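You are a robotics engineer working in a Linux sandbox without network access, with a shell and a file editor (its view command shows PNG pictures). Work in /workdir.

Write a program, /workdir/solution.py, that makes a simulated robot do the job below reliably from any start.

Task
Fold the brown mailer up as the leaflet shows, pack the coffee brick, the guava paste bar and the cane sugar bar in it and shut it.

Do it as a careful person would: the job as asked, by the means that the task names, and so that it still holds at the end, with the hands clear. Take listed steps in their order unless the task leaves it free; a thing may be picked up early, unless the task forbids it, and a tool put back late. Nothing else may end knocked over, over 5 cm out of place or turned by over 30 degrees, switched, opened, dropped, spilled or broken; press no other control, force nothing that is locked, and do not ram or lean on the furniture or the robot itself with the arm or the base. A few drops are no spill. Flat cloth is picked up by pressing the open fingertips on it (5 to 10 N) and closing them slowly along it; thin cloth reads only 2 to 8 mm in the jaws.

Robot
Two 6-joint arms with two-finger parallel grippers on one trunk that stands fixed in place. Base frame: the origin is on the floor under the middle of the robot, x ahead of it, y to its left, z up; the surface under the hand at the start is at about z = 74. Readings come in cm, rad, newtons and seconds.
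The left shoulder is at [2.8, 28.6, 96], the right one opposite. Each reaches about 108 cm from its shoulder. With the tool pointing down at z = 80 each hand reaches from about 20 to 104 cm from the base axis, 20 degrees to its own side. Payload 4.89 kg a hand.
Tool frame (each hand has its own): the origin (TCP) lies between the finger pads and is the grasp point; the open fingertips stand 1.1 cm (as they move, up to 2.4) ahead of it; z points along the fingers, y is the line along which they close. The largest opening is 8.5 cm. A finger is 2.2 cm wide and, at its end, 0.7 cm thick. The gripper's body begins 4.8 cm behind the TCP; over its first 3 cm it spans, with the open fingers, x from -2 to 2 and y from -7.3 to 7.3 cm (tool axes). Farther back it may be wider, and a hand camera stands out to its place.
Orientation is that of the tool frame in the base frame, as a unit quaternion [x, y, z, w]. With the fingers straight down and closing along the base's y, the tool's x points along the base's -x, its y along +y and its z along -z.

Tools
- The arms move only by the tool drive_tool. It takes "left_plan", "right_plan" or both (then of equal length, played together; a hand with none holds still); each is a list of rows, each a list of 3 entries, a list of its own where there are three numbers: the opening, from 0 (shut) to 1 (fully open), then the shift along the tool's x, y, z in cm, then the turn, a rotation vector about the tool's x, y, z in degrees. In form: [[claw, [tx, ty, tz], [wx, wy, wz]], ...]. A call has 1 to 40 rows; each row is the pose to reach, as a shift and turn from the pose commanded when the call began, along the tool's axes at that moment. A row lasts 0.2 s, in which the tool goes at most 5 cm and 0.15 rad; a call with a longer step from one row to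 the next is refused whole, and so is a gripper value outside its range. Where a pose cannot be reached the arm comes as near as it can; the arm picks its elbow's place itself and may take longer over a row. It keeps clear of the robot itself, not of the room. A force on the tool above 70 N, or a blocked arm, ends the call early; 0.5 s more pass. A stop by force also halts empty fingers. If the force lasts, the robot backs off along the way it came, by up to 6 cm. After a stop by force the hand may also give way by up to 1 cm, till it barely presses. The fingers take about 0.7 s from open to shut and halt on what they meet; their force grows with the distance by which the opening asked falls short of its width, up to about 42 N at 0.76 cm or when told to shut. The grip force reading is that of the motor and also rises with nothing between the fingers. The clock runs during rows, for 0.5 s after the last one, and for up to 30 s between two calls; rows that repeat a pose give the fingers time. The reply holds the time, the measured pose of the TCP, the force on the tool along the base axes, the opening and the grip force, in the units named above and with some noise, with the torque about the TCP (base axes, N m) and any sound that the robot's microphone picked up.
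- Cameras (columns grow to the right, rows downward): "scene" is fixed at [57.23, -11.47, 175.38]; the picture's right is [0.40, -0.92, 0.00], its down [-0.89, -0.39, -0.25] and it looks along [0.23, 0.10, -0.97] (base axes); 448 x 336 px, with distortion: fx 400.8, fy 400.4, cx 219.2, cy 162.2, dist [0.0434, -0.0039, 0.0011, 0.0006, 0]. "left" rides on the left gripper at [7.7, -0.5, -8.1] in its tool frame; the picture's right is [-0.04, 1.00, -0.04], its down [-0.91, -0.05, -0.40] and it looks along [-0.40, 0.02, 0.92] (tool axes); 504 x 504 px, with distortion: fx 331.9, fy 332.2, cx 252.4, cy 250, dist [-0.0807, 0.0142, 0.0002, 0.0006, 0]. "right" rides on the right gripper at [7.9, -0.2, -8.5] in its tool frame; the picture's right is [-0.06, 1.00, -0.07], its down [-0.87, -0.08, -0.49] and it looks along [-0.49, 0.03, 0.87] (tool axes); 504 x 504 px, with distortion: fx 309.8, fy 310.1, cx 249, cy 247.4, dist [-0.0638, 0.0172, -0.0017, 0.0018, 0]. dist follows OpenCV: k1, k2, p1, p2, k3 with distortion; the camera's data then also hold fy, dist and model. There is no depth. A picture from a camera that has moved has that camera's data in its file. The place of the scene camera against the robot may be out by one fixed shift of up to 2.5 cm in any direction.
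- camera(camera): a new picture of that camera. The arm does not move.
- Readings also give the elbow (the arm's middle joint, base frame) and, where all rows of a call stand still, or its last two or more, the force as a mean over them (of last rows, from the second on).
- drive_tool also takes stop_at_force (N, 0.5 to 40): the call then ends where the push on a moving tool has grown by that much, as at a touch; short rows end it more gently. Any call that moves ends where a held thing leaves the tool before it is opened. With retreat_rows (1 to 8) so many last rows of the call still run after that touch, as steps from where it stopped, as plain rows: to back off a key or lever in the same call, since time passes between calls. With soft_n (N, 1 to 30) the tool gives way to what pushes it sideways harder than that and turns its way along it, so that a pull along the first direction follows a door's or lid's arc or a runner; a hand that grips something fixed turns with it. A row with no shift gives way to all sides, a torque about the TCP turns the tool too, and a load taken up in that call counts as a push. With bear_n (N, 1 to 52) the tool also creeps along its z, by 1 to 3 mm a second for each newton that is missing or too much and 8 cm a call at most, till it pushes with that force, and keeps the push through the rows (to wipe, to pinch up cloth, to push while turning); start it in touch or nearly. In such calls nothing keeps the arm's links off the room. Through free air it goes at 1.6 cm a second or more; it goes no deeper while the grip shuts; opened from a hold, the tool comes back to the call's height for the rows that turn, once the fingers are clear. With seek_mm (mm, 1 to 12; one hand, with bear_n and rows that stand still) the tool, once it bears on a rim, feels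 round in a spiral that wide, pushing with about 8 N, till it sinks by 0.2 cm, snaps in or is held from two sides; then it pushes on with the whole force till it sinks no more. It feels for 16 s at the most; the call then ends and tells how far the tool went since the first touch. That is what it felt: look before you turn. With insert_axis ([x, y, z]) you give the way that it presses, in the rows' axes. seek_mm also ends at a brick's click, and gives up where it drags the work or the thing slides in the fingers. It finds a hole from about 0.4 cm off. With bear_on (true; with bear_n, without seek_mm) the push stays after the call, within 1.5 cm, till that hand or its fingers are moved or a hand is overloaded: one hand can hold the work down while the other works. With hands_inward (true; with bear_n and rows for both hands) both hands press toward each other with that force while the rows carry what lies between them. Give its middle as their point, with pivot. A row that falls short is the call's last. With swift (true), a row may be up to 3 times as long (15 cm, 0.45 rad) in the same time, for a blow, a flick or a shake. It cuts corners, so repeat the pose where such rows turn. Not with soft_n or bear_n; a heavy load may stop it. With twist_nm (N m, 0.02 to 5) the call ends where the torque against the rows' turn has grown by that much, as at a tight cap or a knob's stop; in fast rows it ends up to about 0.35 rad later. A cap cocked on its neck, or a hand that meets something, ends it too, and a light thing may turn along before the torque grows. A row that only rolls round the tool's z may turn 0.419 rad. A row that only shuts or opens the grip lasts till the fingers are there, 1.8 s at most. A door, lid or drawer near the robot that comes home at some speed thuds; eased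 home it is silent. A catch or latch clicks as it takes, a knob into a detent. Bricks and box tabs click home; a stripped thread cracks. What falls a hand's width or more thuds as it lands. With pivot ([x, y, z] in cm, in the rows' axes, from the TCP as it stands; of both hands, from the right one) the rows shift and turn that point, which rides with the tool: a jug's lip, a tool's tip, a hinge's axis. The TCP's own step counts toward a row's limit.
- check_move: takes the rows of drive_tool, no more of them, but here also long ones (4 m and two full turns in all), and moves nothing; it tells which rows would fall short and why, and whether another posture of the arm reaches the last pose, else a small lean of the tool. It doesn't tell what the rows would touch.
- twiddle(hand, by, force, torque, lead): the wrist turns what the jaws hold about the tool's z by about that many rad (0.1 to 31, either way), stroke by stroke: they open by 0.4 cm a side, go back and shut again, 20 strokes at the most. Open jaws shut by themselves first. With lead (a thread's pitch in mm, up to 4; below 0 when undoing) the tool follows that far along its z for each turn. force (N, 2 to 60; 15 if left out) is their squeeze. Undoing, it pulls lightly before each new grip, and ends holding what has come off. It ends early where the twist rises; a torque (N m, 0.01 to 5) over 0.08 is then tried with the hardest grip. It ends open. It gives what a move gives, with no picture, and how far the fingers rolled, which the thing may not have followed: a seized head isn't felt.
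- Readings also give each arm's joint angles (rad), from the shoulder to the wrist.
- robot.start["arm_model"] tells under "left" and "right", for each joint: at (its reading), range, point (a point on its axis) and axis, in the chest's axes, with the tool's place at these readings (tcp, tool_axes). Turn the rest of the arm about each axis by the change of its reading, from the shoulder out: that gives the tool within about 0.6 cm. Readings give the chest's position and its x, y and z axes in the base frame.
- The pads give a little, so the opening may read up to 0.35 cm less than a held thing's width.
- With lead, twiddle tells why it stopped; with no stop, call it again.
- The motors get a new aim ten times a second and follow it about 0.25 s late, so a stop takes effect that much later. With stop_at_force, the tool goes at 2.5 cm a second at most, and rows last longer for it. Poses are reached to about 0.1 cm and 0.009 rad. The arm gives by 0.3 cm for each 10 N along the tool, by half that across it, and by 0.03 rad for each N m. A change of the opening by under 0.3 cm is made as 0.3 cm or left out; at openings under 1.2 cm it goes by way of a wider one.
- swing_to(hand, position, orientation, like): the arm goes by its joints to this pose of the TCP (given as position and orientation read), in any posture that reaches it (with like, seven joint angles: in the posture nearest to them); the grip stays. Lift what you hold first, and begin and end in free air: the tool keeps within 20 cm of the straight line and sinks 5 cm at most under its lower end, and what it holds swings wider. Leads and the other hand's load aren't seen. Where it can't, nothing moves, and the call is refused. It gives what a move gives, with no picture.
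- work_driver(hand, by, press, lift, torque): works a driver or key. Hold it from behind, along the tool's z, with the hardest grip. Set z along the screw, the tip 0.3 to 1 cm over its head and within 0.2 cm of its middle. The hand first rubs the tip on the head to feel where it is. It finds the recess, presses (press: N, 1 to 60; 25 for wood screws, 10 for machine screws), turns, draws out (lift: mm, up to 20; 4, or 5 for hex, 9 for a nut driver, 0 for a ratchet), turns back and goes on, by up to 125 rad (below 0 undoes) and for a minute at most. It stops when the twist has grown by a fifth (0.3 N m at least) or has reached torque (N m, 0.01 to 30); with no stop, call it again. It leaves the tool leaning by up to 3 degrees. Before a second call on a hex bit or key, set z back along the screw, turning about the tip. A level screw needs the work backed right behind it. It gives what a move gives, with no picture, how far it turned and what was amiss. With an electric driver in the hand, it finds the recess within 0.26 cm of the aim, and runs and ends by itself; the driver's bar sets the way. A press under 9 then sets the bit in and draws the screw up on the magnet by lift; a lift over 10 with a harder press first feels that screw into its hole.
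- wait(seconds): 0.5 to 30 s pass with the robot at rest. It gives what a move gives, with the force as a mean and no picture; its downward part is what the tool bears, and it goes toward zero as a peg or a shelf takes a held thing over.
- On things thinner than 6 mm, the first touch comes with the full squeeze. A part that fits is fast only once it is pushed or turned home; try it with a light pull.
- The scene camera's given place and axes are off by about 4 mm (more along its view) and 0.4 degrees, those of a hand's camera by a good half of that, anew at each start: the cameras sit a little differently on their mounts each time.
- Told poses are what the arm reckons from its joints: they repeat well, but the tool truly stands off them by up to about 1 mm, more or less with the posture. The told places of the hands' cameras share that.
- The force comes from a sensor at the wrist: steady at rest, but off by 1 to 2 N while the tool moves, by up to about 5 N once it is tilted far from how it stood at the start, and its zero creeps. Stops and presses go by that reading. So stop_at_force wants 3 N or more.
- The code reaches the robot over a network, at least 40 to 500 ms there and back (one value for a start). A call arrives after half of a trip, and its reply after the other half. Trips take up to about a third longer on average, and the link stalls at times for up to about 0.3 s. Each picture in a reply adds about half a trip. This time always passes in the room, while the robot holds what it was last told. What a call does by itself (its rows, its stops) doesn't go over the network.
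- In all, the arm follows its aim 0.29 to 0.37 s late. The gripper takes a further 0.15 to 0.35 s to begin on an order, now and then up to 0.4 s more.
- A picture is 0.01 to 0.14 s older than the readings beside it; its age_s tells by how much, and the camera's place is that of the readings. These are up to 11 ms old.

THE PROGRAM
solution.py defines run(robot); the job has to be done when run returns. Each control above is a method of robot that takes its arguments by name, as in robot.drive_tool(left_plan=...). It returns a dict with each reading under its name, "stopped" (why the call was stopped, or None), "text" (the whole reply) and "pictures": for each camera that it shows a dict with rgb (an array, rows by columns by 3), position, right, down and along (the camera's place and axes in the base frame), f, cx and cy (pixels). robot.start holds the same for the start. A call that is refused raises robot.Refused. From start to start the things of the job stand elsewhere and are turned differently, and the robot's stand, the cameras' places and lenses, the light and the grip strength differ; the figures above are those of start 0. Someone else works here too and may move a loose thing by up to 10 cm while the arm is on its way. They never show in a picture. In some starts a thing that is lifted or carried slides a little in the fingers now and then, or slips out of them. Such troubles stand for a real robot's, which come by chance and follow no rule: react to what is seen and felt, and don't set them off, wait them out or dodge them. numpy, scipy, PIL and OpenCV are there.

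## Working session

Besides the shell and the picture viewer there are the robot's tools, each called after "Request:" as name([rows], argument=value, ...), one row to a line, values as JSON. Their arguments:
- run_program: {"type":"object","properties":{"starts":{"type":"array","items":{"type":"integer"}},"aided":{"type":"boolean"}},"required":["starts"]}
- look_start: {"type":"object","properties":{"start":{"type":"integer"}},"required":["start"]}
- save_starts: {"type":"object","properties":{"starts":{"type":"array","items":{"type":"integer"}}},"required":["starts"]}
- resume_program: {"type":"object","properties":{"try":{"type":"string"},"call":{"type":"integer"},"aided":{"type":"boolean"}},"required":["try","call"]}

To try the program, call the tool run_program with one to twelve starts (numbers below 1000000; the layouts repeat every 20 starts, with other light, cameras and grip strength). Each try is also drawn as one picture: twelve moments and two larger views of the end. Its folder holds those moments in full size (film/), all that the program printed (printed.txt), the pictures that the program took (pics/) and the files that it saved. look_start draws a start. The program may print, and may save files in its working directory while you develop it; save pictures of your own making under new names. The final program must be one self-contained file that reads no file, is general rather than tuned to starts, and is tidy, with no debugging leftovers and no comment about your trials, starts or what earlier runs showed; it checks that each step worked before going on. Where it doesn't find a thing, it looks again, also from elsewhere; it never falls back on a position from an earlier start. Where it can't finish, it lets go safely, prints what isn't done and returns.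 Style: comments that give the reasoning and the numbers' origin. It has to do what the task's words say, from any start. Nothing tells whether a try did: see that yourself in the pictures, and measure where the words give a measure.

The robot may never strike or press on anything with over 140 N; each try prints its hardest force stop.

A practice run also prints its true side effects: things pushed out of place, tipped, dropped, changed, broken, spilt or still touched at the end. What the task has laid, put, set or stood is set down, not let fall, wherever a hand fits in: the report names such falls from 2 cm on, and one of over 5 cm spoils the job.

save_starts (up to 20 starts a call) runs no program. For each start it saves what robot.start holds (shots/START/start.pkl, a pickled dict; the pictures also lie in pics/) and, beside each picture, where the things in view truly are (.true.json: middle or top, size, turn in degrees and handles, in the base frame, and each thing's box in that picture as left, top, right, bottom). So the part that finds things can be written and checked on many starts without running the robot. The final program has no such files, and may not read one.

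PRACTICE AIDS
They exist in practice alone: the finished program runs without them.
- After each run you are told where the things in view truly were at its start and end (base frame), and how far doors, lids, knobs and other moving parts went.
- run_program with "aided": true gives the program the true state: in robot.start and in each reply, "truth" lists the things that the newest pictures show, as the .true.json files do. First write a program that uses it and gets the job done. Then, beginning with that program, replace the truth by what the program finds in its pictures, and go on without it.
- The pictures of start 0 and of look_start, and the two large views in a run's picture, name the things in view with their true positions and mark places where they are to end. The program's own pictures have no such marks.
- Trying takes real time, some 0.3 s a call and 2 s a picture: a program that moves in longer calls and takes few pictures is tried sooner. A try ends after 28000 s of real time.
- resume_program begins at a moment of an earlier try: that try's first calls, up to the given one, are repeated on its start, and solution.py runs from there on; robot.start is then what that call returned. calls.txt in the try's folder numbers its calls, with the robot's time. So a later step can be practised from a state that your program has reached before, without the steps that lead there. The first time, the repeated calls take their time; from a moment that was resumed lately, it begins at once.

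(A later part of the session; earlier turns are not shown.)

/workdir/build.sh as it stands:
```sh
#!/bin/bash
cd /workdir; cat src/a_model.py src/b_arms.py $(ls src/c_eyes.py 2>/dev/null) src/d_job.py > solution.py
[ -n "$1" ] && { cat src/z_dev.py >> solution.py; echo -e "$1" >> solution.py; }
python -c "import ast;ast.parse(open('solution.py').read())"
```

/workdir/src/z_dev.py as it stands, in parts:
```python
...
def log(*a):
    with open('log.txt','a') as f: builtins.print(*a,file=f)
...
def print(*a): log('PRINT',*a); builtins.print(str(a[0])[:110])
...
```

```bash
cd /workdir && python3 - <<'EOF'
import glob,re
for f in sorted(glob.glob('runs/04[1-9]*/log.txt')+glob.glob('runs/05*/log.txt')):
    L=open(f).read().split('\n')
    for i,l in enumerate(L):
        if 'PRINT Trouble' in l:
            if 'between the fingers' in l:
                j=i-1
                while 'carry_in' in L[j]: j-=1
                g=next((x for x in L[i:] if x.startswith(' G')),'')
                print(f[5:18],l[19:25],'|',' > '.join(' '.join(x.split()[3:6]+x.split()[9:10]) for x in L[j+2:i] if not x.startswith((' G',' L'))),'| lies',re.search(r'\[.*\] tilt \d+',g).group() if '[' in g else g)
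            else: print(f[5:18],l[15:80])
EOF
```

```text
042_start201/ the front wall did not come up.
042_start203/ coffee | 26.96 -16.42 0.62 g4.73 > 26.89 -16.39 4.07 g4.73 | lies [-26.6 -18.6   1.3] tilt 0
042_start203/ cane s | 30.22 14.46 0.76 g3.84 > 30.23 14.45 3.97 g3.84 > 24.95 -1.08 3.99 g3.47 > 25.01 -1.01 4.02 g3.47 | lies [25.2 -0.2  1.1] tilt 0
042_start212/ coffee | 23.13 -13.47 0.61 g4.95 > 23.10 -13.46 4.02 g4.95 > 24.96 -2.69 3.95 g4.55 > 24.99 -1.01 3.92 g4.55 | lies [25.2 -6.3  1.1] tilt 0
042_start212/ cane s | 44.44 11.65 0.83 g4.12 > 44.43 11.62 4.09 g4.12 > 27.64 0.80 3.97 g3.55 > 25.04 -1.04 3.99 g3.55 | lies [-36.5   6.3   0.9] tilt 0
042_start213/ the lid did not come up.
042_start217/ a pose was out of reach.
042_start217/ a pose was out of reach.
042_start217/ a pose was out of reach.
043_start201/ the front wall did not come up.
043_start227/ the front wall did not come up.
043_start227/ the front wall did not come up.
043_start231/ the mailer is no longer where it was.
043_start231/ the mailer is no longer where it was.
043_start231/ the fingers did not get hold of the front wall.
043_start231/ the fingers did not get hold of the front wall.
043_start234/ coffee | 16.84 14.95 0.70 g4.68 > 16.84 14.95 4.10 g4.68 > 24.96 -0.92 3.98 g4.24 > 25.03 -1.01 4.00 g4.24 | lies [-25.1   6.2   1.1] tilt 0
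043_start234/ coffee | 25.05 6.22 0.71 g4.68 > 25.02 6.22 4.05 g4.00 > 25.04 6.21 3.95 g4.12 | lies [-25.1   6.3   1.1] tilt 0
045_start227/ cane s | 38.05 -10.50 0.81 g3.85 > 38.04 -10.52 4.02 g3.85 > 26.49 0.51 3.99 g3.37 > 25.04 2.01 4.02 g3.37 | lies [32.3 -5.2  0.8] tilt 0
045_start241/ the front wall did not come up.
045_start244/ coffee | 42.31 -4.17 0.63 g5.12 > 42.30 -4.18 4.06 g5.12 > 27.56 1.09 4.01 g4.44 > 25.01 1.99 4.01 g4.44 | lies [-31.5  -0.3   1.3] tilt 0
045_start251/ the front wall did not come up.
045_start255/ the front wall did not come up.
048_start106/ a finger came down on something beside the guava paste bar.
048_start226/ a finger came down on something beside the guava paste bar.
050_start1002 the coffee brick was not found.
050_start1002 the coffee brick was not found.
050_start1012 the front wall did not come up.
052_start1003 cane s | 29.87 15.70 0.92 g3.84 > 29.87 15.70 4.15 g3.84 > 25.05 2.18 4.02 g3.25 > 25.04 2.01 4.05 g3.25 | lies [27.3  8.4  0.9] tilt 0
052_start2015 guava  | 25.40 -19.04 0.64 g4.00 > 25.38 -19.04 4.05 g4.00 > 25.22 -8.01 3.95 g3.36 > 24.95 2.03 4.01 g3.36 | lies [-25.4 -13.1   0.9] tilt 0
```

```bash
cd /workdir && ./build.sh && md5sum solution.py && wc -l solution.py && grep -n "open(\|truth\|import " solution.py; python3 -m pyflakes solution.py 2>&1 | head; awk 'length>112' solution.py | head
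```

```text
2d6ff2e868b0ec6a61a1a385773d0427  solution.py
1812 solution.py
14:import contextlib
15:import copy
16:import itertools
18:import cv2
19:import numpy as np
20:from scipy.spatial.transform import Rotation
python3.13: No module named pyflakes
```

Request:
run_program(starts=[3000,3002,3003,3006,3008,3010,3012,3013,3016,3019])

```text
start 3000: the program ran to its end; ended at 695 s after 345 calls; force stops 0; side effects: none; picture: runs/053_start3000/film.png
truly, at the start (base frame, cm): brown mailer middle [72.2, 4.4, 74.2], turned 93.0 degrees; coffee brick middle [97.2, -25.0, 75.1], turned 153.0 degrees; brown mailer inside top [71.8, 4.3, 74.3], turned 93.0 degrees; guava paste bar middle [61.5, 27.2, 74.9], turned 163.0 degrees; cane sugar bar middle [83.2, -28.2, 74.9], turned 148.0 degrees; brown mailer right inner wall middle [71.2, 24.0, 74.2], turned to -0.0 degrees (shut 90.0, open 0.0); brown mailer right wall top middle [71.3, 20.5, 74.2], turned to -0.0 degrees (shut 90.0, open 0.0); brown mailer right outer wall middle [71.5, 16.9, 74.2], turned to -0.0 degrees (shut 90.0, open 0.0); brown mailer right back ear middle [63.4, 15.2, 74.2], turned to 0.0 degrees (shut 90.0, open 0.0); brown mailer left inner wall middle [73.2, -15.3, 74.2], turned to -0.0 degrees (shut 90.0, open 0.0); brown mailer right front ear middle [79.8, 16.0, 74.2], turned to -0.0 degrees (shut 90.0, open 0.0); brown mailer left wall top middle [73.0, -11.8, 74.2], turned to -0.0 degrees (shut 90.0, open 0.0); brown mailer right lid wing middle [55.0, 14.1, 74.2], turned to 0.0 degrees (shut 90.0, open 0.0); brown mailer left outer wall middle [72.8, -8.2, 74.2], turned to -0.0 degrees (shut 90.0, open 0.0); brown mailer left back ear middle [64.5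, -7.3, 74.2], turned to 0.0 degrees (shut 90.0, open 0.0); brown mailer left lid wing middle [56.1, -7.1, 74.2], turned to 0.0 degrees (shut 90.0, open 0.0)
truly, at the end (base frame, cm): brown mailer middle [73.3, 3.9, 74.2], turned -88.0 degrees; brown mailer right wall top middle [73.7, -5.1, 80.7], turned to 88.4 degrees (shut 90.0, open 0.0); brown mailer left wall top middle [72.9, 12.9, 80.7], turned to 94.7 degrees (shut 90.0, open 0.0); brown mailer right outer wall middle [73.7, -5.5, 77.5], turned to 89.6 degrees (shut 90.0, open 0.0); brown mailer left outer wall middle [72.9, 13.2, 77.5], turned to 89.6 degrees (shut 90.0, open 0.0); brown mailer right inner wall middle [73.7, -4.8, 77.6], turned to 90.9 degrees (shut 90.0, open 0.0); brown mailer left lid wing middle [73.1, 12.0, 78.1], turned to 91.9 degrees (shut 90.0, open 0.0); brown mailer right lid wing middle [73.8, -4.2, 78.1], turned to 91.9 degrees (shut 90.0, open 0.0); brown mailer left inner wall middle [72.9, 12.5, 77.5], turned to 84.7 degrees (shut 90.0, open 0.0); brown mailer lid middle [73.3, 3.9, 80.5], turned to 91.4 degrees (shut 90.0, open 0.0); brown mailer back wall middle [78.4, 4.1, 77.5], turned to 91.1 degrees (shut 90.0, open 0.0); brown mailer tuck flap middle [68.4, 3.7, 77.4], turned to 88.2 degrees (shut 90.0, open 0.0); brown mailer front wall middle [68.1, 3.7, 77.4], turned to 89.3 degrees (shut 90.0, open 0.0); leaflet middle [109.8, 14.2, 87.3], turned -73.0 degrees
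truly, parts that move: brown mailer right inner wall turns from 90 (shut) to 0 (open) degrees: -0 at the start, -0 to 100.9 on the way, 90.9 at the end; brown mailer right wall top turns from 90 (shut) to 0 (open) degrees: -0 at the start, -0 to 88.4 on the way, 88.4 at the end; brown mailer right outer wall turns from 90 (shut) to 0 (open) degrees: -0 at the start, -0 to 90.4 on the way, 89.6 at the end; brown mailer right back ear turns from 90 (shut) to 0 (open) degrees: 0 at the start, -75.2 to 160.3 on the way, 89.4 at the end; brown mailer left inner wall turns from 90 (shut) to 0 (open) degrees: -0 at the start, -0 to 102.3 on the way, 84.7 at the end; brown mailer right front ear turns from 90 (shut) to 0 (open) degrees: -0 at the start, -73.3 to 165.2 on the way, 89.4 at the end; brown mailer left wall top turns from 90 (shut) to 0 (open) degrees: -0 at the start, -0.3 to 96.7 on the way, 94.7 at the end; brown mailer right lid wing turns from 90 (shut) to 0 (open) degrees: 0 at the start, -0.3 to 165.5 on the way, 91.9 at the end
The mailer is folded, packed and shut.

start 3002: the program ran to its end; ended at 704 s after 361 calls; force stops 0; side effects: none; picture: runs/053_start3002/film.png
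truly, at the start (base frame, cm): brown mailer middle [59.9, -13.2, 74.8], turned -90.0 degrees; coffee brick middle [52.8, 13.2, 75.6], turned 76.0 degrees; brown mailer inside top [60.3, -13.2, 75.0], turned -90.0 degrees; guava paste bar middle [73.6, -46.8, 75.5], turned -141.0 degrees; cane sugar bar middle [51.6, -48.8, 75.6], turned -114.0 degrees; brown mailer left wall top middle [60.0, 3.0, 74.8], turned to -0.0 degrees (shut 90.0, open 0.0); brown mailer left outer wall middle [59.9, -0.6, 74.8], turned to -0.0 degrees (shut 90.0, open 0.0); brown mailer left inner wall middle [60.0, 6.5, 74.8], turned to -0.0 degrees (shut 90.0, open 0.0); brown mailer left front ear middle [51.7, -1.9, 74.8], turned to -0.0 degrees (shut 90.0, open 0.0); brown mailer left back ear middle [68.2, -2.0, 74.8], turned to 0.0 degrees (shut 90.0, open 0.0); brown mailer front wall middle [51.5, -13.2, 74.8], turned to 0.0 degrees (shut 90.0, open 0.0); brown mailer back wall middle [68.3, -13.3, 74.8], turned to -0.0 degrees (shut 90.0, open 0.0); brown mailer left lid wing middle [76.5, -2.8, 74.8], turned to 0.0 degrees (shut 90.0, open 0.0); brown mailer right inner wall middle [59.7, -32.9, 74.8], turned to -0.0 degrees (shut 90.0, open 0.0); brown mailer right wall top middle [59.7, -29.4, 74.8], turned to -0.0 degrees (shut 90.0, open 0.0); brown mailer right outer wall middle [59.8, -25.8, 74.8], turned to -0.0 degrees (shut 90.0, open 0.0)
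truly, at the end (base frame, cm): brown mailer middle [60.0, -12.9, 74.8], turned -91.0 degrees; brown mailer left wall top middle [60.1, -3.9, 81.3], turned to 94.4 degrees (shut 90.0, open 0.0); brown mailer right wall top middle [59.9, -21.9, 81.3], turned to 94.7 degrees (shut 90.0, open 0.0); brown mailer left outer wall middle [60.1, -3.6, 78.1], turned to 89.6 degrees (shut 90.0, open 0.0); brown mailer right outer wall middle [59.9, -22.3, 78.1], turned to 89.6 degrees (shut 90.0, open 0.0); brown mailer right lid wing middle [60.1, -21.0, 78.7], turned to 91.6 degrees (shut 90.0, open 0.0); brown mailer left inner wall middle [60.1, -4.3, 78.1], turned to 84.9 degrees (shut 90.0, open 0.0); brown mailer right inner wall middle [59.9, -21.6, 78.1], turned to 84.7 degrees (shut 90.0, open 0.0); brown mailer left lid wing middle [60.3, -4.9, 78.7], turned to 93.5 degrees (shut 90.0, open 0.0); brown mailer lid middle [60.1, -12.9, 81.1], turned to 91.4 degrees (shut 90.0, open 0.0); brown mailer back wall middle [65.1, -13.0, 78.1], turned to 91.1 degrees (shut 90.0, open 0.0); brown mailer tuck flap middle [55.1, -12.9, 78.0], turned to 88.2 degrees (shut 90.0, open 0.0); brown mailer front wall middle [54.8, -12.9, 78.0], turned to 89.3 degrees (shut 90.0, open 0.0); leaflet middle [100.9, -18.3, 87.9], turned -98.0 degrees
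truly, parts that move: brown mailer left wall top turns from 90 (shut) to 0 (open) degrees: -0 at the start, -0.4 to 95.1 on the way, 94.4 at the end; brown mailer left outer wall turns from 90 (shut) to 0 (open) degrees: -0 at the start, -0 to 90.4 on the way, 89.6 at the end; brown mailer left inner wall turns from 90 (shut) to 0 (open) degrees: -0 at the start, -0 to 99.1 on the way, 84.9 at the end; brown mailer left front ear turns from 90 (shut) to 0 (open) degrees: -0 at the start, -73 to 166.3 on the way, 89.5 at the end; brown mailer left back ear turns from 90 (shut) to 0 (open) degrees: 0 at the start, -77 to 159.1 on the way, 89.4 at the end; brown mailer front wall turns from 90 (shut) to 0 (open) degrees: 0 at the start, 0 to 160.7 on the way, 89.3 at the end; brown mailer back wall turns from 90 (shut) to 0 (open) degrees: -0 at the start, -0 to 162.3 on the way, 91.1 at the end; brown mailer left lid wing turns from 90 (shut) to 0 (open) degrees: 0 at the start, 0 to 168.4 on the way, 93.5 at the end
Trouble: the cane sugar bar is not between the fingers.
The mailer is folded, packed and shut.

start 3003: the program ran to its end; ended at 736 s after 344 calls; force stops 0; side effects: none; picture: runs/053_start3003/film.png
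truly, at the start (base frame, cm): brown mailer middle [76.0, 3.3, 73.2], turned -107.0 degrees; coffee brick middle [67.0, 33.6, 74.1], turned -82.0 degrees; brown mailer inside top [76.4, 3.2, 73.3], turned -107.0 degrees; guava paste bar middle [74.9, -37.0, 73.8], turned -80.0 degrees; cane sugar bar middle [83.0, -29.4, 73.9], turned -29.0 degrees; brown mailer left front ear middle [71.3, 16.4, 73.2], turned to -0.0 degrees (shut 90.0, open 0.0); brown mailer front wall middle [67.9, 5.7, 73.2], turned to 0.0 degrees (shut 90.0, open 0.0); brown mailer right inner wall middle [70.4, -15.6, 73.2], turned to -0.0 degrees (shut 90.0, open 0.0); brown mailer left outer wall middle [79.6, 15.4, 73.2], turned to -0.0 degrees (shut 90.0, open 0.0); brown mailer left wall top middle [80.6, 18.8, 73.2], turned to -0.0 degrees (shut 90.0, open 0.0); brown mailer left inner wall middle [81.6, 22.2, 73.2], turned to -0.0 degrees (shut 90.0, open 0.0); brown mailer right wall top middle [71.4, -12.2, 73.2], turned to -0.0 degrees (shut 90.0, open 0.0); brown mailer right front ear middle [64.8, -5.1, 73.2], turned to -0.0 degrees (shut 90.0, open 0.0); brown mailer right outer wall middle [72.4, -8.8, 73.2], turned to -0.0 degrees (shut 90.0, open 0.0); brown mailer left back ear middle [87.1, 11.7, 73.2], turned to 0.0 degrees (shut 90.0, open 0.0); brown mailer right back ear middle [80.7, -9.8, 73.2], turned to 0.0 degrees (shut 90.0, open 0.0)
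truly, at the end (base frame, cm): brown mailer middle [76.0, 3.6, 73.2], turned -106.0 degrees; brown mailer right wall top middle [73.6, -5.1, 79.7], turned to 94.7 degrees (shut 90.0, open 0.0); brown mailer left wall top middle [78.4, 12.2, 79.7], turned to 93.8 degrees (shut 90.0, open 0.0); brown mailer right outer wall middle [73.5, -5.4, 76.5], turned to 89.6 degrees (shut 90.0, open 0.0); brown mailer left outer wall middle [78.5, 12.6, 76.5], turned to 89.6 degrees (shut 90.0, open 0.0); brown mailer right lid wing middle [74.0, -4.3, 77.1], turned to 92.5 degrees (shut 90.0, open 0.0); brown mailer right inner wall middle [73.7, -4.8, 76.5], turned to 84.7 degrees (shut 90.0, open 0.0); brown mailer left inner wall middle [78.3, 11.9, 76.5], turned to 85.6 degrees (shut 90.0, open 0.0); brown mailer left lid wing middle [78.3, 11.3, 77.1], turned to 93.0 degrees (shut 90.0, open 0.0); brown mailer lid middle [76.0, 3.6, 79.5], turned to 91.4 degrees (shut 90.0, open 0.0); brown mailer front wall middle [71.0, 5.0, 76.4], turned to 89.3 degrees (shut 90.0, open 0.0); brown mailer tuck flap middle [71.3, 4.9, 76.4], turned to 88.2 degrees (shut 90.0, open 0.0); brown mailer back wall middle [80.9, 2.2, 76.5], turned to 91.1 degrees (shut 90.0, open 0.0)
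truly, parts that move: brown mailer left front ear turns from 90 (shut) to 0 (open) degrees: -0 at the start, -74.5 to 165.9 on the way, 89.4 at the end; brown mailer front wall turns from 90 (shut) to 0 (open) degrees: 0 at the start, 0 to 162 on the way, 89.3 at the end; brown mailer right inner wall turns from 90 (shut) to 0 (open) degrees: -0 at the start, -0 to 110.5 on the way, 84.7 at the end; brown mailer left outer wall turns from 90 (shut) to 0 (open) degrees: -0 at the start, -0 to 90.4 on the way, 89.6 at the end; brown mailer left wall top turns from 90 (shut) to 0 (open) degrees: -0 at the start, -0.4 to 94.8 on the way, 93.8 at the end; brown mailer left inner wall turns from 90 (shut) to 0 (open) degrees: -0 at the start, -0 to 109.5 on the way, 85.6 at the end; brown mailer right wall top turns from 90 (shut) to 0 (open) degrees: -0 at the start, -0.4 to 96.9 on the way, 94.7 at the end; brown mailer right front ear turns from 90 (shut) to 0 (open) degrees: -0 at the start, -74.5 to 167.3 on the way, 89.5 at the end
Trouble: the coffee brick is not between the fingers.
The mailer is folded, packed and shut.

start 3006: the program ran to its end; ended at 667 s after 327 calls; force stops 0; side effects: none; picture: runs/053_start3006/film.png
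truly, at the start (base frame, cm): brown mailer middle [61.7, -0.2, 73.5], turned -78.0 degrees; coffee brick middle [64.4, 25.0, 74.3], turned -16.0 degrees; brown mailer inside top [62.1, -0.1, 73.6], turned -78.0 degrees; guava paste bar middle [59.0, -25.7, 74.2], turned 158.0 degrees; cane sugar bar middle [73.2, -22.0, 74.2], turned 93.0 degrees; brown mailer left wall top middle [58.2, 15.6, 73.5], turned to -0.0 degrees (shut 90.0, open 0.0); brown mailer left outer wall middle [59.0, 12.1, 73.5], turned to -0.0 degrees (shut 90.0, open 0.0); brown mailer left back ear middle [67.3, 12.6, 73.5], turned to 0.0 degrees (shut 90.0, open 0.0); brown mailer left inner wall middle [57.5, 19.0, 73.5], turned to -0.0 degrees (shut 90.0, open 0.0); brown mailer left lid wing middle [75.6, 13.7, 73.5], turned to 0.0 degrees (shut 90.0, open 0.0); brown mailer left front ear middle [51.2, 9.0, 73.5], turned to -0.0 degrees (shut 90.0, open 0.0); brown mailer back wall middle [69.9, 1.6, 73.5], turned to -0.0 degrees (shut 90.0, open 0.0); brown mailer lid middle [78.0, 3.4, 73.5], turned to -0.0 degrees (shut 90.0, open 0.0); brown mailer front wall middle [53.5, -2.0, 73.5], turned to 0.0 degrees (shut 90.0, open 0.0); brown mailer right inner wall middle [65.9, -19.4, 73.5], turned to -0.0 degrees (shut 90.0, open 0.0); brown mailer right front ear middle [56.1, -13.0, 73.5], turned to -0.0 degrees (shut 90.0, open 0.0)
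truly, at the end (base frame, cm): brown mailer middle [61.9, -0.4, 73.5], turned -79.0 degrees; brown mailer right wall top middle [63.7, -9.2, 80.0], turned to 93.3 degrees (shut 90.0, open 0.0); brown mailer left wall top middle [60.2, 8.5, 80.0], turned to 94.7 degrees (shut 90.0, open 0.0); brown mailer right outer wall middle [63.8, -9.6, 76.8], turned to 89.6 degrees (shut 90.0, open 0.0); brown mailer left outer wall middle [60.1, 8.8, 76.8], turned to 89.6 degrees (shut 90.0, open 0.0); brown mailer right inner wall middle [63.6, -8.9, 76.8], turned to 86.0 degrees (shut 90.0, open 0.0); brown mailer left lid wing middle [60.5, 7.6, 77.4], turned to 91.4 degrees (shut 90.0, open 0.0); brown mailer left inner wall middle [60.2, 8.1, 76.8], turned to 84.7 degrees (shut 90.0, open 0.0); brown mailer right lid wing middle [63.7, -8.2, 77.4], turned to 93.7 degrees (shut 90.0, open 0.0); brown mailer lid middle [62.0, -0.4, 79.8], turned to 91.4 degrees (shut 90.0, open 0.0); brown mailer front wall middle [56.8, -1.4, 76.7], turned to 89.3 degrees (shut 90.0, open 0.0); brown mailer tuck flap middle [57.1, -1.3, 76.6], turned to 88.2 degrees (shut 90.0, open 0.0); brown mailer back wall middle [66.9, 0.6, 76.8], turned to 91.1 degrees (shut 90.0, open 0.0)
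truly, parts that move: brown mailer left wall top turns from 90 (shut) to 0 (open) degrees: -0 at the start, -0.3 to 96.5 on the way, 94.7 at the end; brown mailer left outer wall turns from 90 (shut) to 0 (open) degrees: -0 at the start, -0 to 90.4 on the way, 89.6 at the end; brown mailer left back ear turns from 90 (shut) to 0 (open) degrees: 0 at the start, -76.3 to 162 on the way, 89.5 at the end; brown mailer left inner wall turns from 90 (shut) to 0 (open) degrees: -0 at the start, -0 to 109.3 on the way, 84.7 at the end; brown mailer left lid wing turns from 90 (shut) to 0 (open) degrees: 0 at the start, -0.5 to 164.2 on the way, 91.4 at the end; brown mailer left front ear turns from 90 (shut) to 0 (open) degrees: -0 at the start, -71.4 to 166.6 on the way, 89.5 at the end; brown mailer back wall turns from 90 (shut) to 0 (open) degrees: -0 at the start, -0 to 162.1 on the way, 91.1 at the end; brown mailer lid turns from 90 (shut) to 0 (open) degrees: -0 at the start, -3.9 to 91.5 on the way, 91.4 at the end
The mailer is folded, packed and shut.

start 3008: the program ran to its end; ended at 714 s after 329 calls; force stops 0; side effects: none; picture: runs/053_start3008/film.png
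truly, at the start (base frame, cm): brown mailer middle [57.6, -8.5, 75.1], turned -108.0 degrees; coffee brick middle [75.9, 18.5, 75.9], turned -115.0 degrees; brown mailer inside top [57.9, -8.6, 75.2], turned -108.0 degrees; guava paste bar middle [77.1, -33.7, 75.8], turned -158.0 degrees; cane sugar bar middle [47.1, -37.4, 75.8], turned 107.0 degrees; brown mailer left inner wall middle [63.6, 10.2, 75.1], turned to -0.0 degrees (shut 90.0, open 0.0); brown mailer left wall top middle [62.6, 6.9, 75.1], turned to -0.0 degrees (shut 90.0, open 0.0); brown mailer left outer wall middle [61.5, 3.5, 75.1], turned to -0.0 degrees (shut 90.0, open 0.0); brown mailer left front ear middle [53.2, 4.8, 75.1], turned to -0.0 degrees (shut 90.0, open 0.0); brown mailer left back ear middle [68.9, -0.4, 75.1], turned to 0.0 degrees (shut 90.0, open 0.0); brown mailer left lid wing middle [76.6, -3.6, 75.1], turned to 0.0 degrees (shut 90.0, open 0.0); brown mailer front wall middle [49.6, -5.9, 75.1], turned to 0.0 degrees (shut 90.0, open 0.0); brown mailer back wall middle [65.6, -11.1, 75.1], turned to -0.0 degrees (shut 90.0, open 0.0); brown mailer right lid wing middle [70.1, -23.7, 75.1], turned to 0.0 degrees (shut 90.0, open 0.0); brown mailer right inner wall middle [51.5, -27.2, 75.1], turned to -0.0 degrees (shut 90.0, open 0.0); brown mailer right back ear middle [61.9, -21.8, 75.1], turned to 0.0 degrees (shut 90.0, open 0.0)
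truly, at the end (base frame, cm): brown mailer middle [57.9, -8.3, 75.1], turned -107.0 degrees; brown mailer right wall top middle [55.2, -16.9, 81.6], turned to 94.5 degrees (shut 90.0, open 0.0); brown mailer left wall top middle [60.6, 0.3, 81.6], turned to 93.2 degrees (shut 90.0, open 0.0); brown mailer right outer wall middle [55.1, -17.2, 78.4], turned to 89.6 degrees (shut 90.0, open 0.0); brown mailer left outer wall middle [60.7, 0.6, 78.4], turned to 89.6 degrees (shut 90.0, open 0.0); brown mailer right lid wing middle [55.6, -16.1, 79.0], turned to 92.3 degrees (shut 90.0, open 0.0); brown mailer right inner wall middle [55.3, -16.5, 78.4], turned to 84.8 degrees (shut 90.0, open 0.0); brown mailer left inner wall middle [60.5, 0.0, 78.4], turned to 86.1 degrees (shut 90.0, open 0.0); brown mailer left lid wing middle [60.5, -0.6, 79.0], turned to 93.2 degrees (shut 90.0, open 0.0); brown mailer lid middle [57.9, -8.3, 81.4], turned to 91.4 degrees (shut 90.0, open 0.0); brown mailer front wall middle [53.0, -6.7, 78.3], turned to 89.3 degrees (shut 90.0, open 0.0); brown mailer tuck flap middle [53.3, -6.8, 78.2], turned to 88.2 degrees (shut 90.0, open 0.0); brown mailer back wall middle [62.8, -9.8, 78.3], turned to 91.1 degrees (shut 90.0, open 0.0)
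truly, parts that move: brown mailer left inner wall turns from 90 (shut) to 0 (open) degrees: -0 at the start, -0 to 105.8 on the way, 86.1 at the end; brown mailer left wall top turns from 90 (shut) to 0 (open) degrees: -0 at the start, -0.4 to 95.9 on the way, 93.2 at the end; brown mailer left outer wall turns from 90 (shut) to 0 (open) degrees: -0 at the start, -0 to 90.4 on the way, 89.6 at the end; brown mailer left front ear turns from 90 (shut) to 0 (open) degrees: -0 at the start, -73.2 to 166.7 on the way, 89.4 at the end; brown mailer left back ear turns from 90 (shut) to 0 (open) degrees: 0 at the start, -77 to 163.8 on the way, 89.4 at the end; brown mailer left lid wing turns from 90 (shut) to 0 (open) degrees: 0 at the start, -0.3 to 166.9 on the way, 93.2 at the end; brown mailer front wall turns from 90 (shut) to 0 (open) degrees: 0 at the start, 0 to 161.4 on the way, 89.3 at the end; brown mailer back wall turns from 90 (shut) to 0 (open) degrees: -0 at the start, -0 to 162.3 on the way, 91.1 at the end
The mailer is folded, packed and shut.

start 3010: the program ran to its end; ended at 734 s after 325 calls; force stops 0; side effects: none; picture: runs/053_start3010/film.png
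truly, at the start (base frame, cm): brown mailer middle [67.2, -2.5, 73.9], turned -106.0 degrees; coffee brick middle [79.5, 23.5, 74.8], turned -24.0 degrees; brown mailer inside top [67.6, -2.6, 74.0], turned -106.0 degrees; guava paste bar middle [61.6, -40.2, 74.5], turned 52.0 degrees; cane sugar bar middle [85.9, -22.5, 74.6], turned -67.0 degrees; brown mailer left front ear middle [62.4, 10.6, 73.9], turned to -0.0 degrees (shut 90.0, open 0.0); brown mailer right inner wall middle [61.8, -21.4, 73.9], turned to -0.0 degrees (shut 90.0, open 0.0); brown mailer right wall top middle [62.7, -18.1, 73.9], turned to -0.0 degrees (shut 90.0, open 0.0); brown mailer front wall middle [59.2, -0.2, 73.9], turned to 0.0 degrees (shut 90.0, open 0.0); brown mailer right back ear middle [72.0, -15.6, 73.9], turned to 0.0 degrees (shut 90.0, open 0.0); brown mailer left outer wall middle [70.7, 9.6, 73.9], turned to -0.0 degrees (shut 90.0, open 0.0); brown mailer left wall top middle [71.7, 13.0, 73.9], turned to -0.0 degrees (shut 90.0, open 0.0); brown mailer right lid wing middle [80.3, -17.3, 73.9], turned to 0.0 degrees (shut 90.0, open 0.0); brown mailer right outer wall middle [63.7, -14.6, 73.9], turned to -0.0 degrees (shut 90.0, open 0.0); brown mailer left inner wall middle [72.7, 16.4, 73.9], turned to -0.0 degrees (shut 90.0, open 0.0); brown mailer right front ear middle [56.2, -11.0, 73.9], turned to -0.0 degrees (shut 90.0, open 0.0)
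truly, at the end (base frame, cm): brown mailer middle [67.3, -2.2, 73.9], turned -107.0 degrees; brown mailer right wall top middle [64.7, -10.8, 80.4], turned to 94.6 degrees (shut 90.0, open 0.0); brown mailer left wall top middle [70.0, 6.5, 80.4], turned to 89.5 degrees (shut 90.0, open 0.0); brown mailer right outer wall middle [64.6, -11.1, 77.2], turned to 89.6 degrees (shut 90.0, open 0.0); brown mailer left outer wall middle [70.0, 6.8, 77.2], turned to 89.6 degrees (shut 90.0, open 0.0); brown mailer right lid wing middle [65.1, -10.0, 77.8], turned to 91.7 degrees (shut 90.0, open 0.0); brown mailer right inner wall middle [64.8, -10.4, 77.2], turned to 84.8 degrees (shut 90.0, open 0.0); brown mailer left inner wall middle [69.8, 6.1, 77.2], turned to 89.8 degrees (shut 90.0, open 0.0); brown mailer left lid wing middle [69.8, 5.5, 77.8], turned to 92.7 degrees (shut 90.0, open 0.0); brown mailer lid middle [67.4, -2.2, 80.2], turned to 91.4 degrees (shut 90.0, open 0.0); brown mailer front wall middle [62.4, -0.7, 77.1], turned to 89.3 degrees (shut 90.0, open 0.0); brown mailer tuck flap middle [62.7, -0.7, 77.0], turned to 88.2 degrees (shut 90.0, open 0.0); brown mailer back wall middle [72.2, -3.6, 77.2], turned to 91.1 degrees (shut 90.0, open 0.0)
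truly, parts that move: brown mailer left front ear turns from 90 (shut) to 0 (open) degrees: -0 at the start, -70.7 to 164.7 on the way, 89.4 at the end; brown mailer right inner wall turns from 90 (shut) to 0 (open) degrees: -0 at the start, -0 to 109.3 on the way, 84.8 at the end; brown mailer right wall top turns from 90 (shut) to 0 (open) degrees: -0 at the start, -0.3 to 96.3 on the way, 94.6 at the end; brown mailer front wall turns from 90 (shut) to 0 (open) degrees: 0 at the start, 0 to 160.6 on the way, 89.3 at the end; brown mailer right back ear turns from 90 (shut) to 0 (open) degrees: 0 at the start, -76.7 to 159.2 on the way, 89.5 at the end; brown mailer left outer wall turns from 90 (shut) to 0 (open) degrees: -0 at the start, -0 to 90.4 on the way, 89.6 at the end; brown mailer left wall top turns from 90 (shut) to 0 (open) degrees: -0 at the start, -0.4 to 96.9 on the way, 89.5 at the end; brown mailer right lid wing turns from 90 (shut) to 0 (open) degrees: 0 at the start, 0 to 164.2 on the way, 91.7 at the end
The mailer is folded, packed and shut.

start 3012: the program ran to its end; ended at 714 s after 326 calls; force stops 0; side effects: none; picture: runs/053_start3012/film.png
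truly, at the start (base frame, cm): brown mailer middle [63.9, -5.4, 73.9], turned -62.0 degrees; coffee brick middle [63.5, -32.8, 74.8], turned -21.0 degrees; brown mailer inside top [64.3, -5.2, 74.1], turned -62.0 degrees; guava paste bar middle [87.6, -22.7, 74.6], turned -28.0 degrees; cane sugar bar middle [54.4, 39.0, 74.6], turned 76.0 degrees; brown mailer right inner wall middle [73.2, -22.7, 73.9], turned to -0.0 degrees (shut 90.0, open 0.0); brown mailer right front ear middle [62.0, -19.2, 73.9], turned to -0.0 degrees (shut 90.0, open 0.0); brown mailer right wall top middle [71.6, -19.6, 73.9], turned to -0.0 degrees (shut 90.0, open 0.0); brown mailer right outer wall middle [69.9, -16.5, 73.9], turned to -0.0 degrees (shut 90.0, open 0.0); brown mailer left inner wall middle [54.6, 12.0, 73.9], turned to -0.0 degrees (shut 90.0, open 0.0); brown mailer left lid wing middle [73.5, 11.8, 73.9], turned to 0.0 degrees (shut 90.0, open 0.0); brown mailer left back ear middle [65.9, 8.4, 73.9], turned to 0.0 degrees (shut 90.0, open 0.0); brown mailer left wall top middle [56.3, 8.9, 73.9], turned to -0.0 degrees (shut 90.0, open 0.0); brown mailer left outer wall middle [58.0, 5.7, 73.9], turned to -0.0 degrees (shut 90.0, open 0.0); brown mailer right back ear middle [76.5, -11.4, 73.9], turned to 0.0 degrees (shut 90.0, open 0.0); brown mailer front wall middle [56.6, -9.3, 73.9], turned to 0.0 degrees (shut 90.0, open 0.0)
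truly, at the end (base frame, cm): brown mailer middle [64.3, -5.4, 73.9], turned -62.0 degrees; brown mailer left wall top middle [60.0, 2.5, 80.4], turned to 94.4 degrees (shut 90.0, open 0.0); brown mailer right wall top middle [68.5, -13.4, 80.4], turned to 94.7 degrees (shut 90.0, open 0.0); brown mailer left outer wall middle [59.8, 2.8, 77.2], turned to 89.6 degrees (shut 90.0, open 0.0); brown mailer left lid wing middle [60.6, 1.8, 77.8], turned to 92.1 degrees (shut 90.0, open 0.0); brown mailer left inner wall middle [60.2, 2.2, 77.2], turned to 84.9 degrees (shut 90.0, open 0.0); brown mailer right outer wall middle [68.7, -13.7, 77.2], turned to 89.6 degrees (shut 90.0, open 0.0); brown mailer right inner wall middle [68.3, -13.0, 77.2], turned to 84.6 degrees (shut 90.0, open 0.0); brown mailer right lid wing middle [68.2, -12.5, 77.8], turned to 92.5 degrees (shut 90.0, open 0.0); brown mailer lid middle [64.3, -5.4, 80.2], turned to 91.4 degrees (shut 90.0, open 0.0); brown mailer front wall middle [59.7, -7.9, 77.1], turned to 89.3 degrees (shut 90.0, open 0.0); brown mailer tuck flap middle [60.0, -7.7, 77.1], turned to 88.2 degrees (shut 90.0, open 0.0); brown mailer back wall middle [68.7, -3.0, 77.2], turned to 91.1 degrees (shut 90.0, open 0.0)
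truly, parts that move: brown mailer right inner wall turns from 90 (shut) to 0 (open) degrees: -0 at the start, -0 to 109.6 on the way, 84.6 at the end; brown mailer right front ear turns from 90 (shut) to 0 (open) degrees: -0 at the start, -69.5 to 165 on the way, 89.5 at the end; brown mailer right wall top turns from 90 (shut) to 0 (open) degrees: -0 at the start, -0.4 to 97.5 on the way, 94.7 at the end; brown mailer right outer wall turns from 90 (shut) to 0 (open) degrees: -0 at the start, -0 to 90.4 on the way, 89.6 at the end; brown mailer left inner wall turns from 90 (shut) to 0 (open) degrees: -0 at the start, -0 to 109.7 on the way, 84.9 at the end; brown mailer left lid wing turns from 90 (shut) to 0 (open) degrees: 0 at the start, -0.6 to 165.2 on the way, 92.1 at the end; brown mailer left back ear turns from 90 (shut) to 0 (open) degrees: 0 at the start, -76.5 to 164.5 on the way, 89.4 at the end; brown mailer left wall top turns from 90 (shut) to 0 (open) degrees: -0 at the start, -0.3 to 97.1 on the way, 94.4 at the end
The mailer is folded, packed and shut.

start 3013: the program ran to its end; ended at 827 s after 347 calls; force stops 0; side effects: none; picture: runs/053_start3013/film.png
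truly, at the start (base frame, cm): brown mailer middle [69.3, -15.3, 75.0], turned -135.0 degrees; coffee brick middle [67.4, 29.1, 75.8], turned 5.0 degrees; brown mailer inside top [69.6, -15.6, 75.2], turned -135.0 degrees; guava paste bar middle [65.6, -46.4, 75.7], turned 117.0 degrees; cane sugar bar middle [58.0, -38.6, 75.7], turned -169.0 degrees; brown mailer right inner wall middle [55.4, -29.2, 75.0], turned to -0.0 degrees (shut 90.0, open 0.0); brown mailer right wall top middle [57.9, -26.8, 75.0], turned to -0.0 degrees (shut 90.0, open 0.0); brown mailer right back ear middle [67.2, -29.1, 75.0], turned to 0.0 degrees (shut 90.0, open 0.0); brown mailer right outer wall middle [60.4, -24.2, 75.0], turned to -0.0 degrees (shut 90.0, open 0.0); brown mailer right lid wing middle [73.6, -34.5, 75.0], turned to 0.0 degrees (shut 90.0, open 0.0); brown mailer front wall middle [63.4, -9.4, 75.0], turned to 0.0 degrees (shut 90.0, open 0.0); brown mailer left front ear middle [71.4, -1.5, 75.0], turned to -0.0 degrees (shut 90.0, open 0.0); brown mailer right front ear middle [55.5, -17.4, 75.0], turned to -0.0 degrees (shut 90.0, open 0.0); brown mailer left outer wall middle [78.2, -6.3, 75.0], turned to -0.0 degrees (shut 90.0, open 0.0); brown mailer left wall top middle [80.7, -3.8, 75.0], turned to -0.0 degrees (shut 90.0, open 0.0); brown mailer back wall middle [75.3, -21.2, 75.0], turned to -0.0 degrees (shut 90.0, open 0.0)
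truly, at the end (base frame, cm): brown mailer middle [69.6, -14.2, 75.0], turned -91.0 degrees; brown mailer right wall top middle [69.5, -23.2, 81.5], turned to 94.7 degrees (shut 90.0, open 0.0); brown mailer left wall top middle [69.7, -5.1, 81.5], turned to 94.5 degrees (shut 90.0, open 0.0); brown mailer right outer wall middle [69.5, -23.5, 78.3], turned to 89.6 degrees (shut 90.0, open 0.0); brown mailer left outer wall middle [69.8, -4.8, 78.3], turned to 89.6 degrees (shut 90.0, open 0.0); brown mailer right lid wing middle [69.7, -22.3, 78.9], turned to 92.5 degrees (shut 90.0, open 0.0); brown mailer right inner wall middle [69.5, -22.8, 78.3], turned to 84.7 degrees (shut 90.0, open 0.0); brown mailer left inner wall middle [69.7, -5.5, 78.3], turned to 84.8 degrees (shut 90.0, open 0.0); brown mailer left lid wing middle [69.9, -6.1, 78.9], turned to 93.5 degrees (shut 90.0, open 0.0); brown mailer lid middle [69.6, -14.2, 81.3], turned to 91.4 degrees (shut 90.0, open 0.0); brown mailer back wall middle [74.7, -14.2, 78.3], turned to 91.1 degrees (shut 90.0, open 0.0); brown mailer tuck flap middle [64.7, -14.1, 78.2], turned to 88.2 degrees (shut 90.0, open 0.0); brown mailer front wall middle [64.4, -14.1, 78.2], turned to 89.3 degrees (shut 90.0, open 0.0); leaflet middle [105.6, -10.9, 88.1], turned -96.0 degrees
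truly, parts that move: brown mailer right inner wall turns from 90 (shut) to 0 (open) degrees: -0 at the start, -0 to 109.1 on the way, 84.7 at the end; brown mailer right wall top turns from 90 (shut) to 0 (open) degrees: -0 at the start, -0.3 to 97.5 on the way, 94.7 at the end; brown mailer right back ear turns from 90 (shut) to 0 (open) degrees: 0 at the start, -76.6 to 162.2 on the way, 89.4 at the end; brown mailer right outer wall turns from 90 (shut) to 0 (open) degrees: -0 at the start, -0.4 to 90.4 on the way, 89.6 at the end; brown mailer right lid wing turns from 90 (shut) to 0 (open) degrees: 0 at the start, -0.4 to 165.4 on the way, 92.5 at the end; brown mailer front wall turns from 90 (shut) to 0 (open) degrees: 0 at the start, 0 to 160.5 on the way, 89.3 at the end; brown mailer left front ear turns from 90 (shut) to 0 (open) degrees: -0 at the start, -70.1 to 165 on the way, 89.4 at the end; brown mailer right front ear turns from 90 (shut) to 0 (open) degrees: -0 at the start, -70.1 to 167.3 on the way, 89.4 at the end
The mailer is folded, packed and shut.

start 3016: the program ran to its end; ended at 767 s after 327 calls; force stops 0; side effects: none; picture: runs/053_start3016/film.png
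truly, at the start (base frame, cm): brown mailer middle [70.1, 9.6, 73.5], turned -73.0 degrees; coffee brick middle [78.8, 40.2, 74.4], turned -17.0 degrees; brown mailer inside top [70.4, 9.7, 73.6], turned -73.0 degrees; guava paste bar middle [71.0, -17.4, 74.2], turned 176.0 degrees; cane sugar bar middle [84.8, -16.1, 74.2], turned 163.0 degrees; brown mailer left inner wall middle [64.4, 28.5, 73.5], turned to -0.0 degrees (shut 90.0, open 0.0); brown mailer left wall top middle [65.4, 25.1, 73.5], turned to -0.0 degrees (shut 90.0, open 0.0); brown mailer left outer wall middle [66.5, 21.7, 73.5], turned to -0.0 degrees (shut 90.0, open 0.0); brown mailer left front ear middle [58.9, 18.1, 73.5], turned to -0.0 degrees (shut 90.0, open 0.0); brown mailer left back ear middle [74.7, 22.8, 73.5], turned to 0.0 degrees (shut 90.0, open 0.0); brown mailer right inner wall middle [75.7, -9.2, 73.5], turned to -0.0 degrees (shut 90.0, open 0.0); brown mailer front wall middle [62.0, 7.2, 73.5], turned to 0.0 degrees (shut 90.0, open 0.0); brown mailer right wall top middle [74.7, -5.9, 73.5], turned to -0.0 degrees (shut 90.0, open 0.0); brown mailer left lid wing middle [83.0, 24.5, 73.5], turned to 0.0 degrees (shut 90.0, open 0.0); brown mailer back wall middle [78.1, 12.0, 73.5], turned to -0.0 degrees (shut 90.0, open 0.0); brown mailer right front ear middle [65.4, -3.5, 73.5], turned to -0.0 degrees (shut 90.0, open 0.0)
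truly, at the end (base frame, cm): brown mailer middle [70.3, 9.3, 73.5], turned -75.0 degrees; brown mailer left wall top middle [67.9, 18.0, 80.0], turned to 89.8 degrees (shut 90.0, open 0.0); brown mailer right wall top middle [72.7, 0.6, 80.0], turned to 88.1 degrees (shut 90.0, open 0.0); brown mailer left outer wall middle [67.8, 18.3, 76.8], turned to 89.6 degrees (shut 90.0, open 0.0); brown mailer right outer wall middle [72.8, 0.3, 76.8], turned to 89.6 degrees (shut 90.0, open 0.0); brown mailer left inner wall middle [68.0, 17.6, 76.8], turned to 89.6 degrees (shut 90.0, open 0.0); brown mailer left lid wing middle [68.3, 17.1, 77.4], turned to 92.4 degrees (shut 90.0, open 0.0); brown mailer right inner wall middle [72.6, 0.9, 76.8], turned to 91.2 degrees (shut 90.0, open 0.0); brown mailer right lid wing middle [72.6, 1.5, 77.4], turned to 92.7 degrees (shut 90.0, open 0.0); brown mailer lid middle [70.3, 9.3, 79.8], turned to 91.4 degrees (shut 90.0, open 0.0); brown mailer front wall middle [65.3, 7.9, 76.7], turned to 89.3 degrees (shut 90.0, open 0.0); brown mailer tuck flap middle [65.6, 8.0, 76.6], turned to 88.2 degrees (shut 90.0, open 0.0); brown mailer back wall middle [75.2, 10.6, 76.8], turned to 91.1 degrees (shut 90.0, open 0.0)
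truly, parts that move: brown mailer left inner wall turns from 90 (shut) to 0 (open) degrees: -0 at the start, -0 to 109.9 on the way, 89.6 at the end; brown mailer left wall top turns from 90 (shut) to 0 (open) degrees: -0 at the start, -0.3 to 96.8 on the way, 89.8 at the end; brown mailer left outer wall turns from 90 (shut) to 0 (open) degrees: -0 at the start, -0 to 90.4 on the way, 89.6 at the end; brown mailer left front ear turns from 90 (shut) to 0 (open) degrees: -0 at the start, -73.4 to 166.2 on the way, 89.4 at the end; brown mailer left back ear turns from 90 (shut) to 0 (open) degrees: 0 at the start, -77.1 to 164.5 on the way, 89.5 at the end; brown mailer right inner wall turns from 90 (shut) to 0 (open) degrees: -0 at the start, -0 to 109.3 on the way, 91.2 at the end; brown mailer front wall turns from 90 (shut) to 0 (open) degrees: 0 at the start, 0 to 161.5 on the way, 89.3 at the end; brown mailer right wall top turns from 90 (shut) to 0 (open) degrees: -0 at the start, -0.4 to 89.3 on the way, 88.1 at the end
The mailer is folded, packed and shut.

start 3019: the program ran to its end; ended at 720 s after 334 calls; force stops 0; side effects: none; picture: runs/053_start3019/film.png
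truly, at the start (base frame, cm): brown mailer middle [75.8, 19.0, 74.9], turned -96.0 degrees; coffee brick middle [88.6, -4.6, 75.8], turned 141.0 degrees; brown mailer inside top [76.2, 18.9, 75.1], turned -96.0 degrees; guava paste bar middle [62.2, 34.1, 75.6], turned -173.0 degrees; cane sugar bar middle [97.8, -8.7, 75.7], turned -22.0 degrees; brown mailer left front ear middle [68.7, 31.0, 74.9], turned to -0.0 degrees (shut 90.0, open 0.0); brown mailer left inner wall middle [77.8, 38.5, 74.9], turned to -0.0 degrees (shut 90.0, open 0.0); brown mailer left wall top middle [77.4, 35.1, 74.9], turned to -0.0 degrees (shut 90.0, open 0.0); brown mailer left outer wall middle [77.0, 31.5, 74.9], turned to -0.0 degrees (shut 90.0, open 0.0); brown mailer right inner wall middle [73.8, -0.6, 74.9], turned to -0.0 degrees (shut 90.0, open 0.0); brown mailer right front ear middle [66.4, 8.6, 74.9], turned to -0.0 degrees (shut 90.0, open 0.0); brown mailer right wall top middle [74.2, 2.9, 74.9], turned to -0.0 degrees (shut 90.0, open 0.0); brown mailer front wall middle [67.5, 19.8, 74.9], turned to 0.0 degrees (shut 90.0, open 0.0); brown mailer right outer wall middle [74.5, 6.4, 74.9], turned to -0.0 degrees (shut 90.0, open 0.0); brown mailer left back ear middle [85.1, 29.3, 74.9], turned to 0.0 degrees (shut 90.0, open 0.0); brown mailer right back ear middle [82.9, 6.9, 74.9], turned to 0.0 degrees (shut 90.0, open 0.0)
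truly, at the end (base frame, cm): brown mailer middle [70.4, 16.3, 74.9], turned -93.0 degrees; brown mailer left wall top middle [70.8, 25.3, 81.4], turned to 94.7 degrees (shut 90.0, open 0.0); brown mailer right wall top middle [69.9, 7.3, 81.4], turned to 93.9 degrees (shut 90.0, open 0.0); brown mailer left outer wall middle [70.9, 25.6, 78.2], turned to 89.6 degrees (shut 90.0, open 0.0); brown mailer right outer wall middle [69.9, 7.0, 78.2], turned to 89.6 degrees (shut 90.0, open 0.0); brown mailer left inner wall middle [70.8, 24.9, 78.2], turned to 84.7 degrees (shut 90.0, open 0.0); brown mailer left lid wing middle [71.0, 24.3, 78.8], turned to 94.3 degrees (shut 90.0, open 0.0); brown mailer right lid wing middle [70.1, 8.2, 78.8], turned to 92.2 degrees (shut 90.0, open 0.0); brown mailer right inner wall middle [69.9, 7.7, 78.2], turned to 85.4 degrees (shut 90.0, open 0.0); brown mailer lid middle [70.4, 16.3, 81.2], turned to 91.4 degrees (shut 90.0, open 0.0); brown mailer back wall middle [75.4, 16.0, 78.2], turned to 91.2 degrees (shut 90.0, open 0.0); brown mailer tuck flap middle [65.5, 16.6, 78.1], turned to 88.2 degrees (shut 90.0, open 0.0); brown mailer front wall middle [65.2, 16.6, 78.2], turned to 89.2 degrees (shut 90.0, open 0.0)
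truly, parts that move: brown mailer left front ear turns from 90 (shut) to 0 (open) degrees: -0 at the start, -73.2 to 164.6 on the way, 89.4 at the end; brown mailer left inner wall turns from 90 (shut) to 0 (open) degrees: -0 at the start, -0 to 99.5 on the way, 84.7 at the end; brown mailer left wall top turns from 90 (shut) to 0 (open) degrees: -0 at the start, -0.4 to 94.9 on the way, 94.7 at the end; brown mailer left outer wall turns from 90 (shut) to 0 (open) degrees: -0 at the start, -0 to 90.4 on the way, 89.6 at the end; brown mailer right inner wall turns from 90 (shut) to 0 (open) degrees: -0 at the start, -0.1 to 100.4 on the way, 85.4 at the end; brown mailer right front ear turns from 90 (shut) to 0 (open) degrees: -0 at the start, -73.2 to 164.7 on the way, 89.5 at the end; brown mailer right wall top turns from 90 (shut) to 0 (open) degrees: -0 at the start, -0.1 to 94.6 on the way, 93.9 at the end; brown mailer front wall turns from 90 (shut) to 0 (open) degrees: 0 at the start, 0 to 161.3 on the way, 89.2 at the end
The mailer is folded, packed and shut.
```

```bash
cd /workdir && md5sum solution.py && ls -d runs/053* && cat pv.py && ls runs/053_start3002/pics | tail -20 && cat runs/053_start3002/printed.txt && cat runs/053_start3003/printed.txt
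```

```text
2d6ff2e868b0ec6a61a1a385773d0427  solution.py
runs/053_start3000
runs/053_start3002
runs/053_start3003
runs/053_start3006
runs/053_start3008
runs/053_start3010
runs/053_start3012
runs/053_start3013
runs/053_start3016
runs/053_start3019
"""pv.py RUN H n n n ... : montage of program pictures by number (rows of 3)"""
import sys,cv2,glob,numpy as np
H=int(sys.argv[2]); T=[]
for n in sys.argv[3:]:
    f=glob.glob('/workdir/runs/%s/pics/%03d_*.png'%(sys.argv[1],int(n)))[0]; m=cv2.imread(f)
    m=np.clip(m*(110/m.mean()),0,255).astype(np.uint8)
    if 'scene' in f: h,w=m.shape[:2]; m=m[h//2-90:h//2+130,w//2-120:w//2+100]
    m=cv2.resize(m,(H,H),interpolation=cv2.INTER_CUBIC); cv2.putText(m,f.split('/')[-1],(3,15),0,.5,(0,255,255),1); T.append(m)
N=1700//H
while len(T)%N: T.append(T[0]*0)
cv2.imwrite('/workdir/v/a.png',np.vstack([np.hstack(T[i:i+N]) for i in range(0,len(T),N)]))
362_right.json
362_right.png
373_scene.json
373_scene.png
374_left.json
374_left.png
375_right.json
375_right.png
377_scene.json
377_scene.png
378_left.json
378_left.png
379_right.json
379_right.png
394_scene.json
394_scene.png
395_left.json
395_left.png
396_right.json
396_right.png
Trouble: the cane sugar bar is not between the fingers.
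The mailer is folded, packed and shut.
Trouble: the coffee brick is not between the fingers.
The mailer is folded, packed and shut.
```

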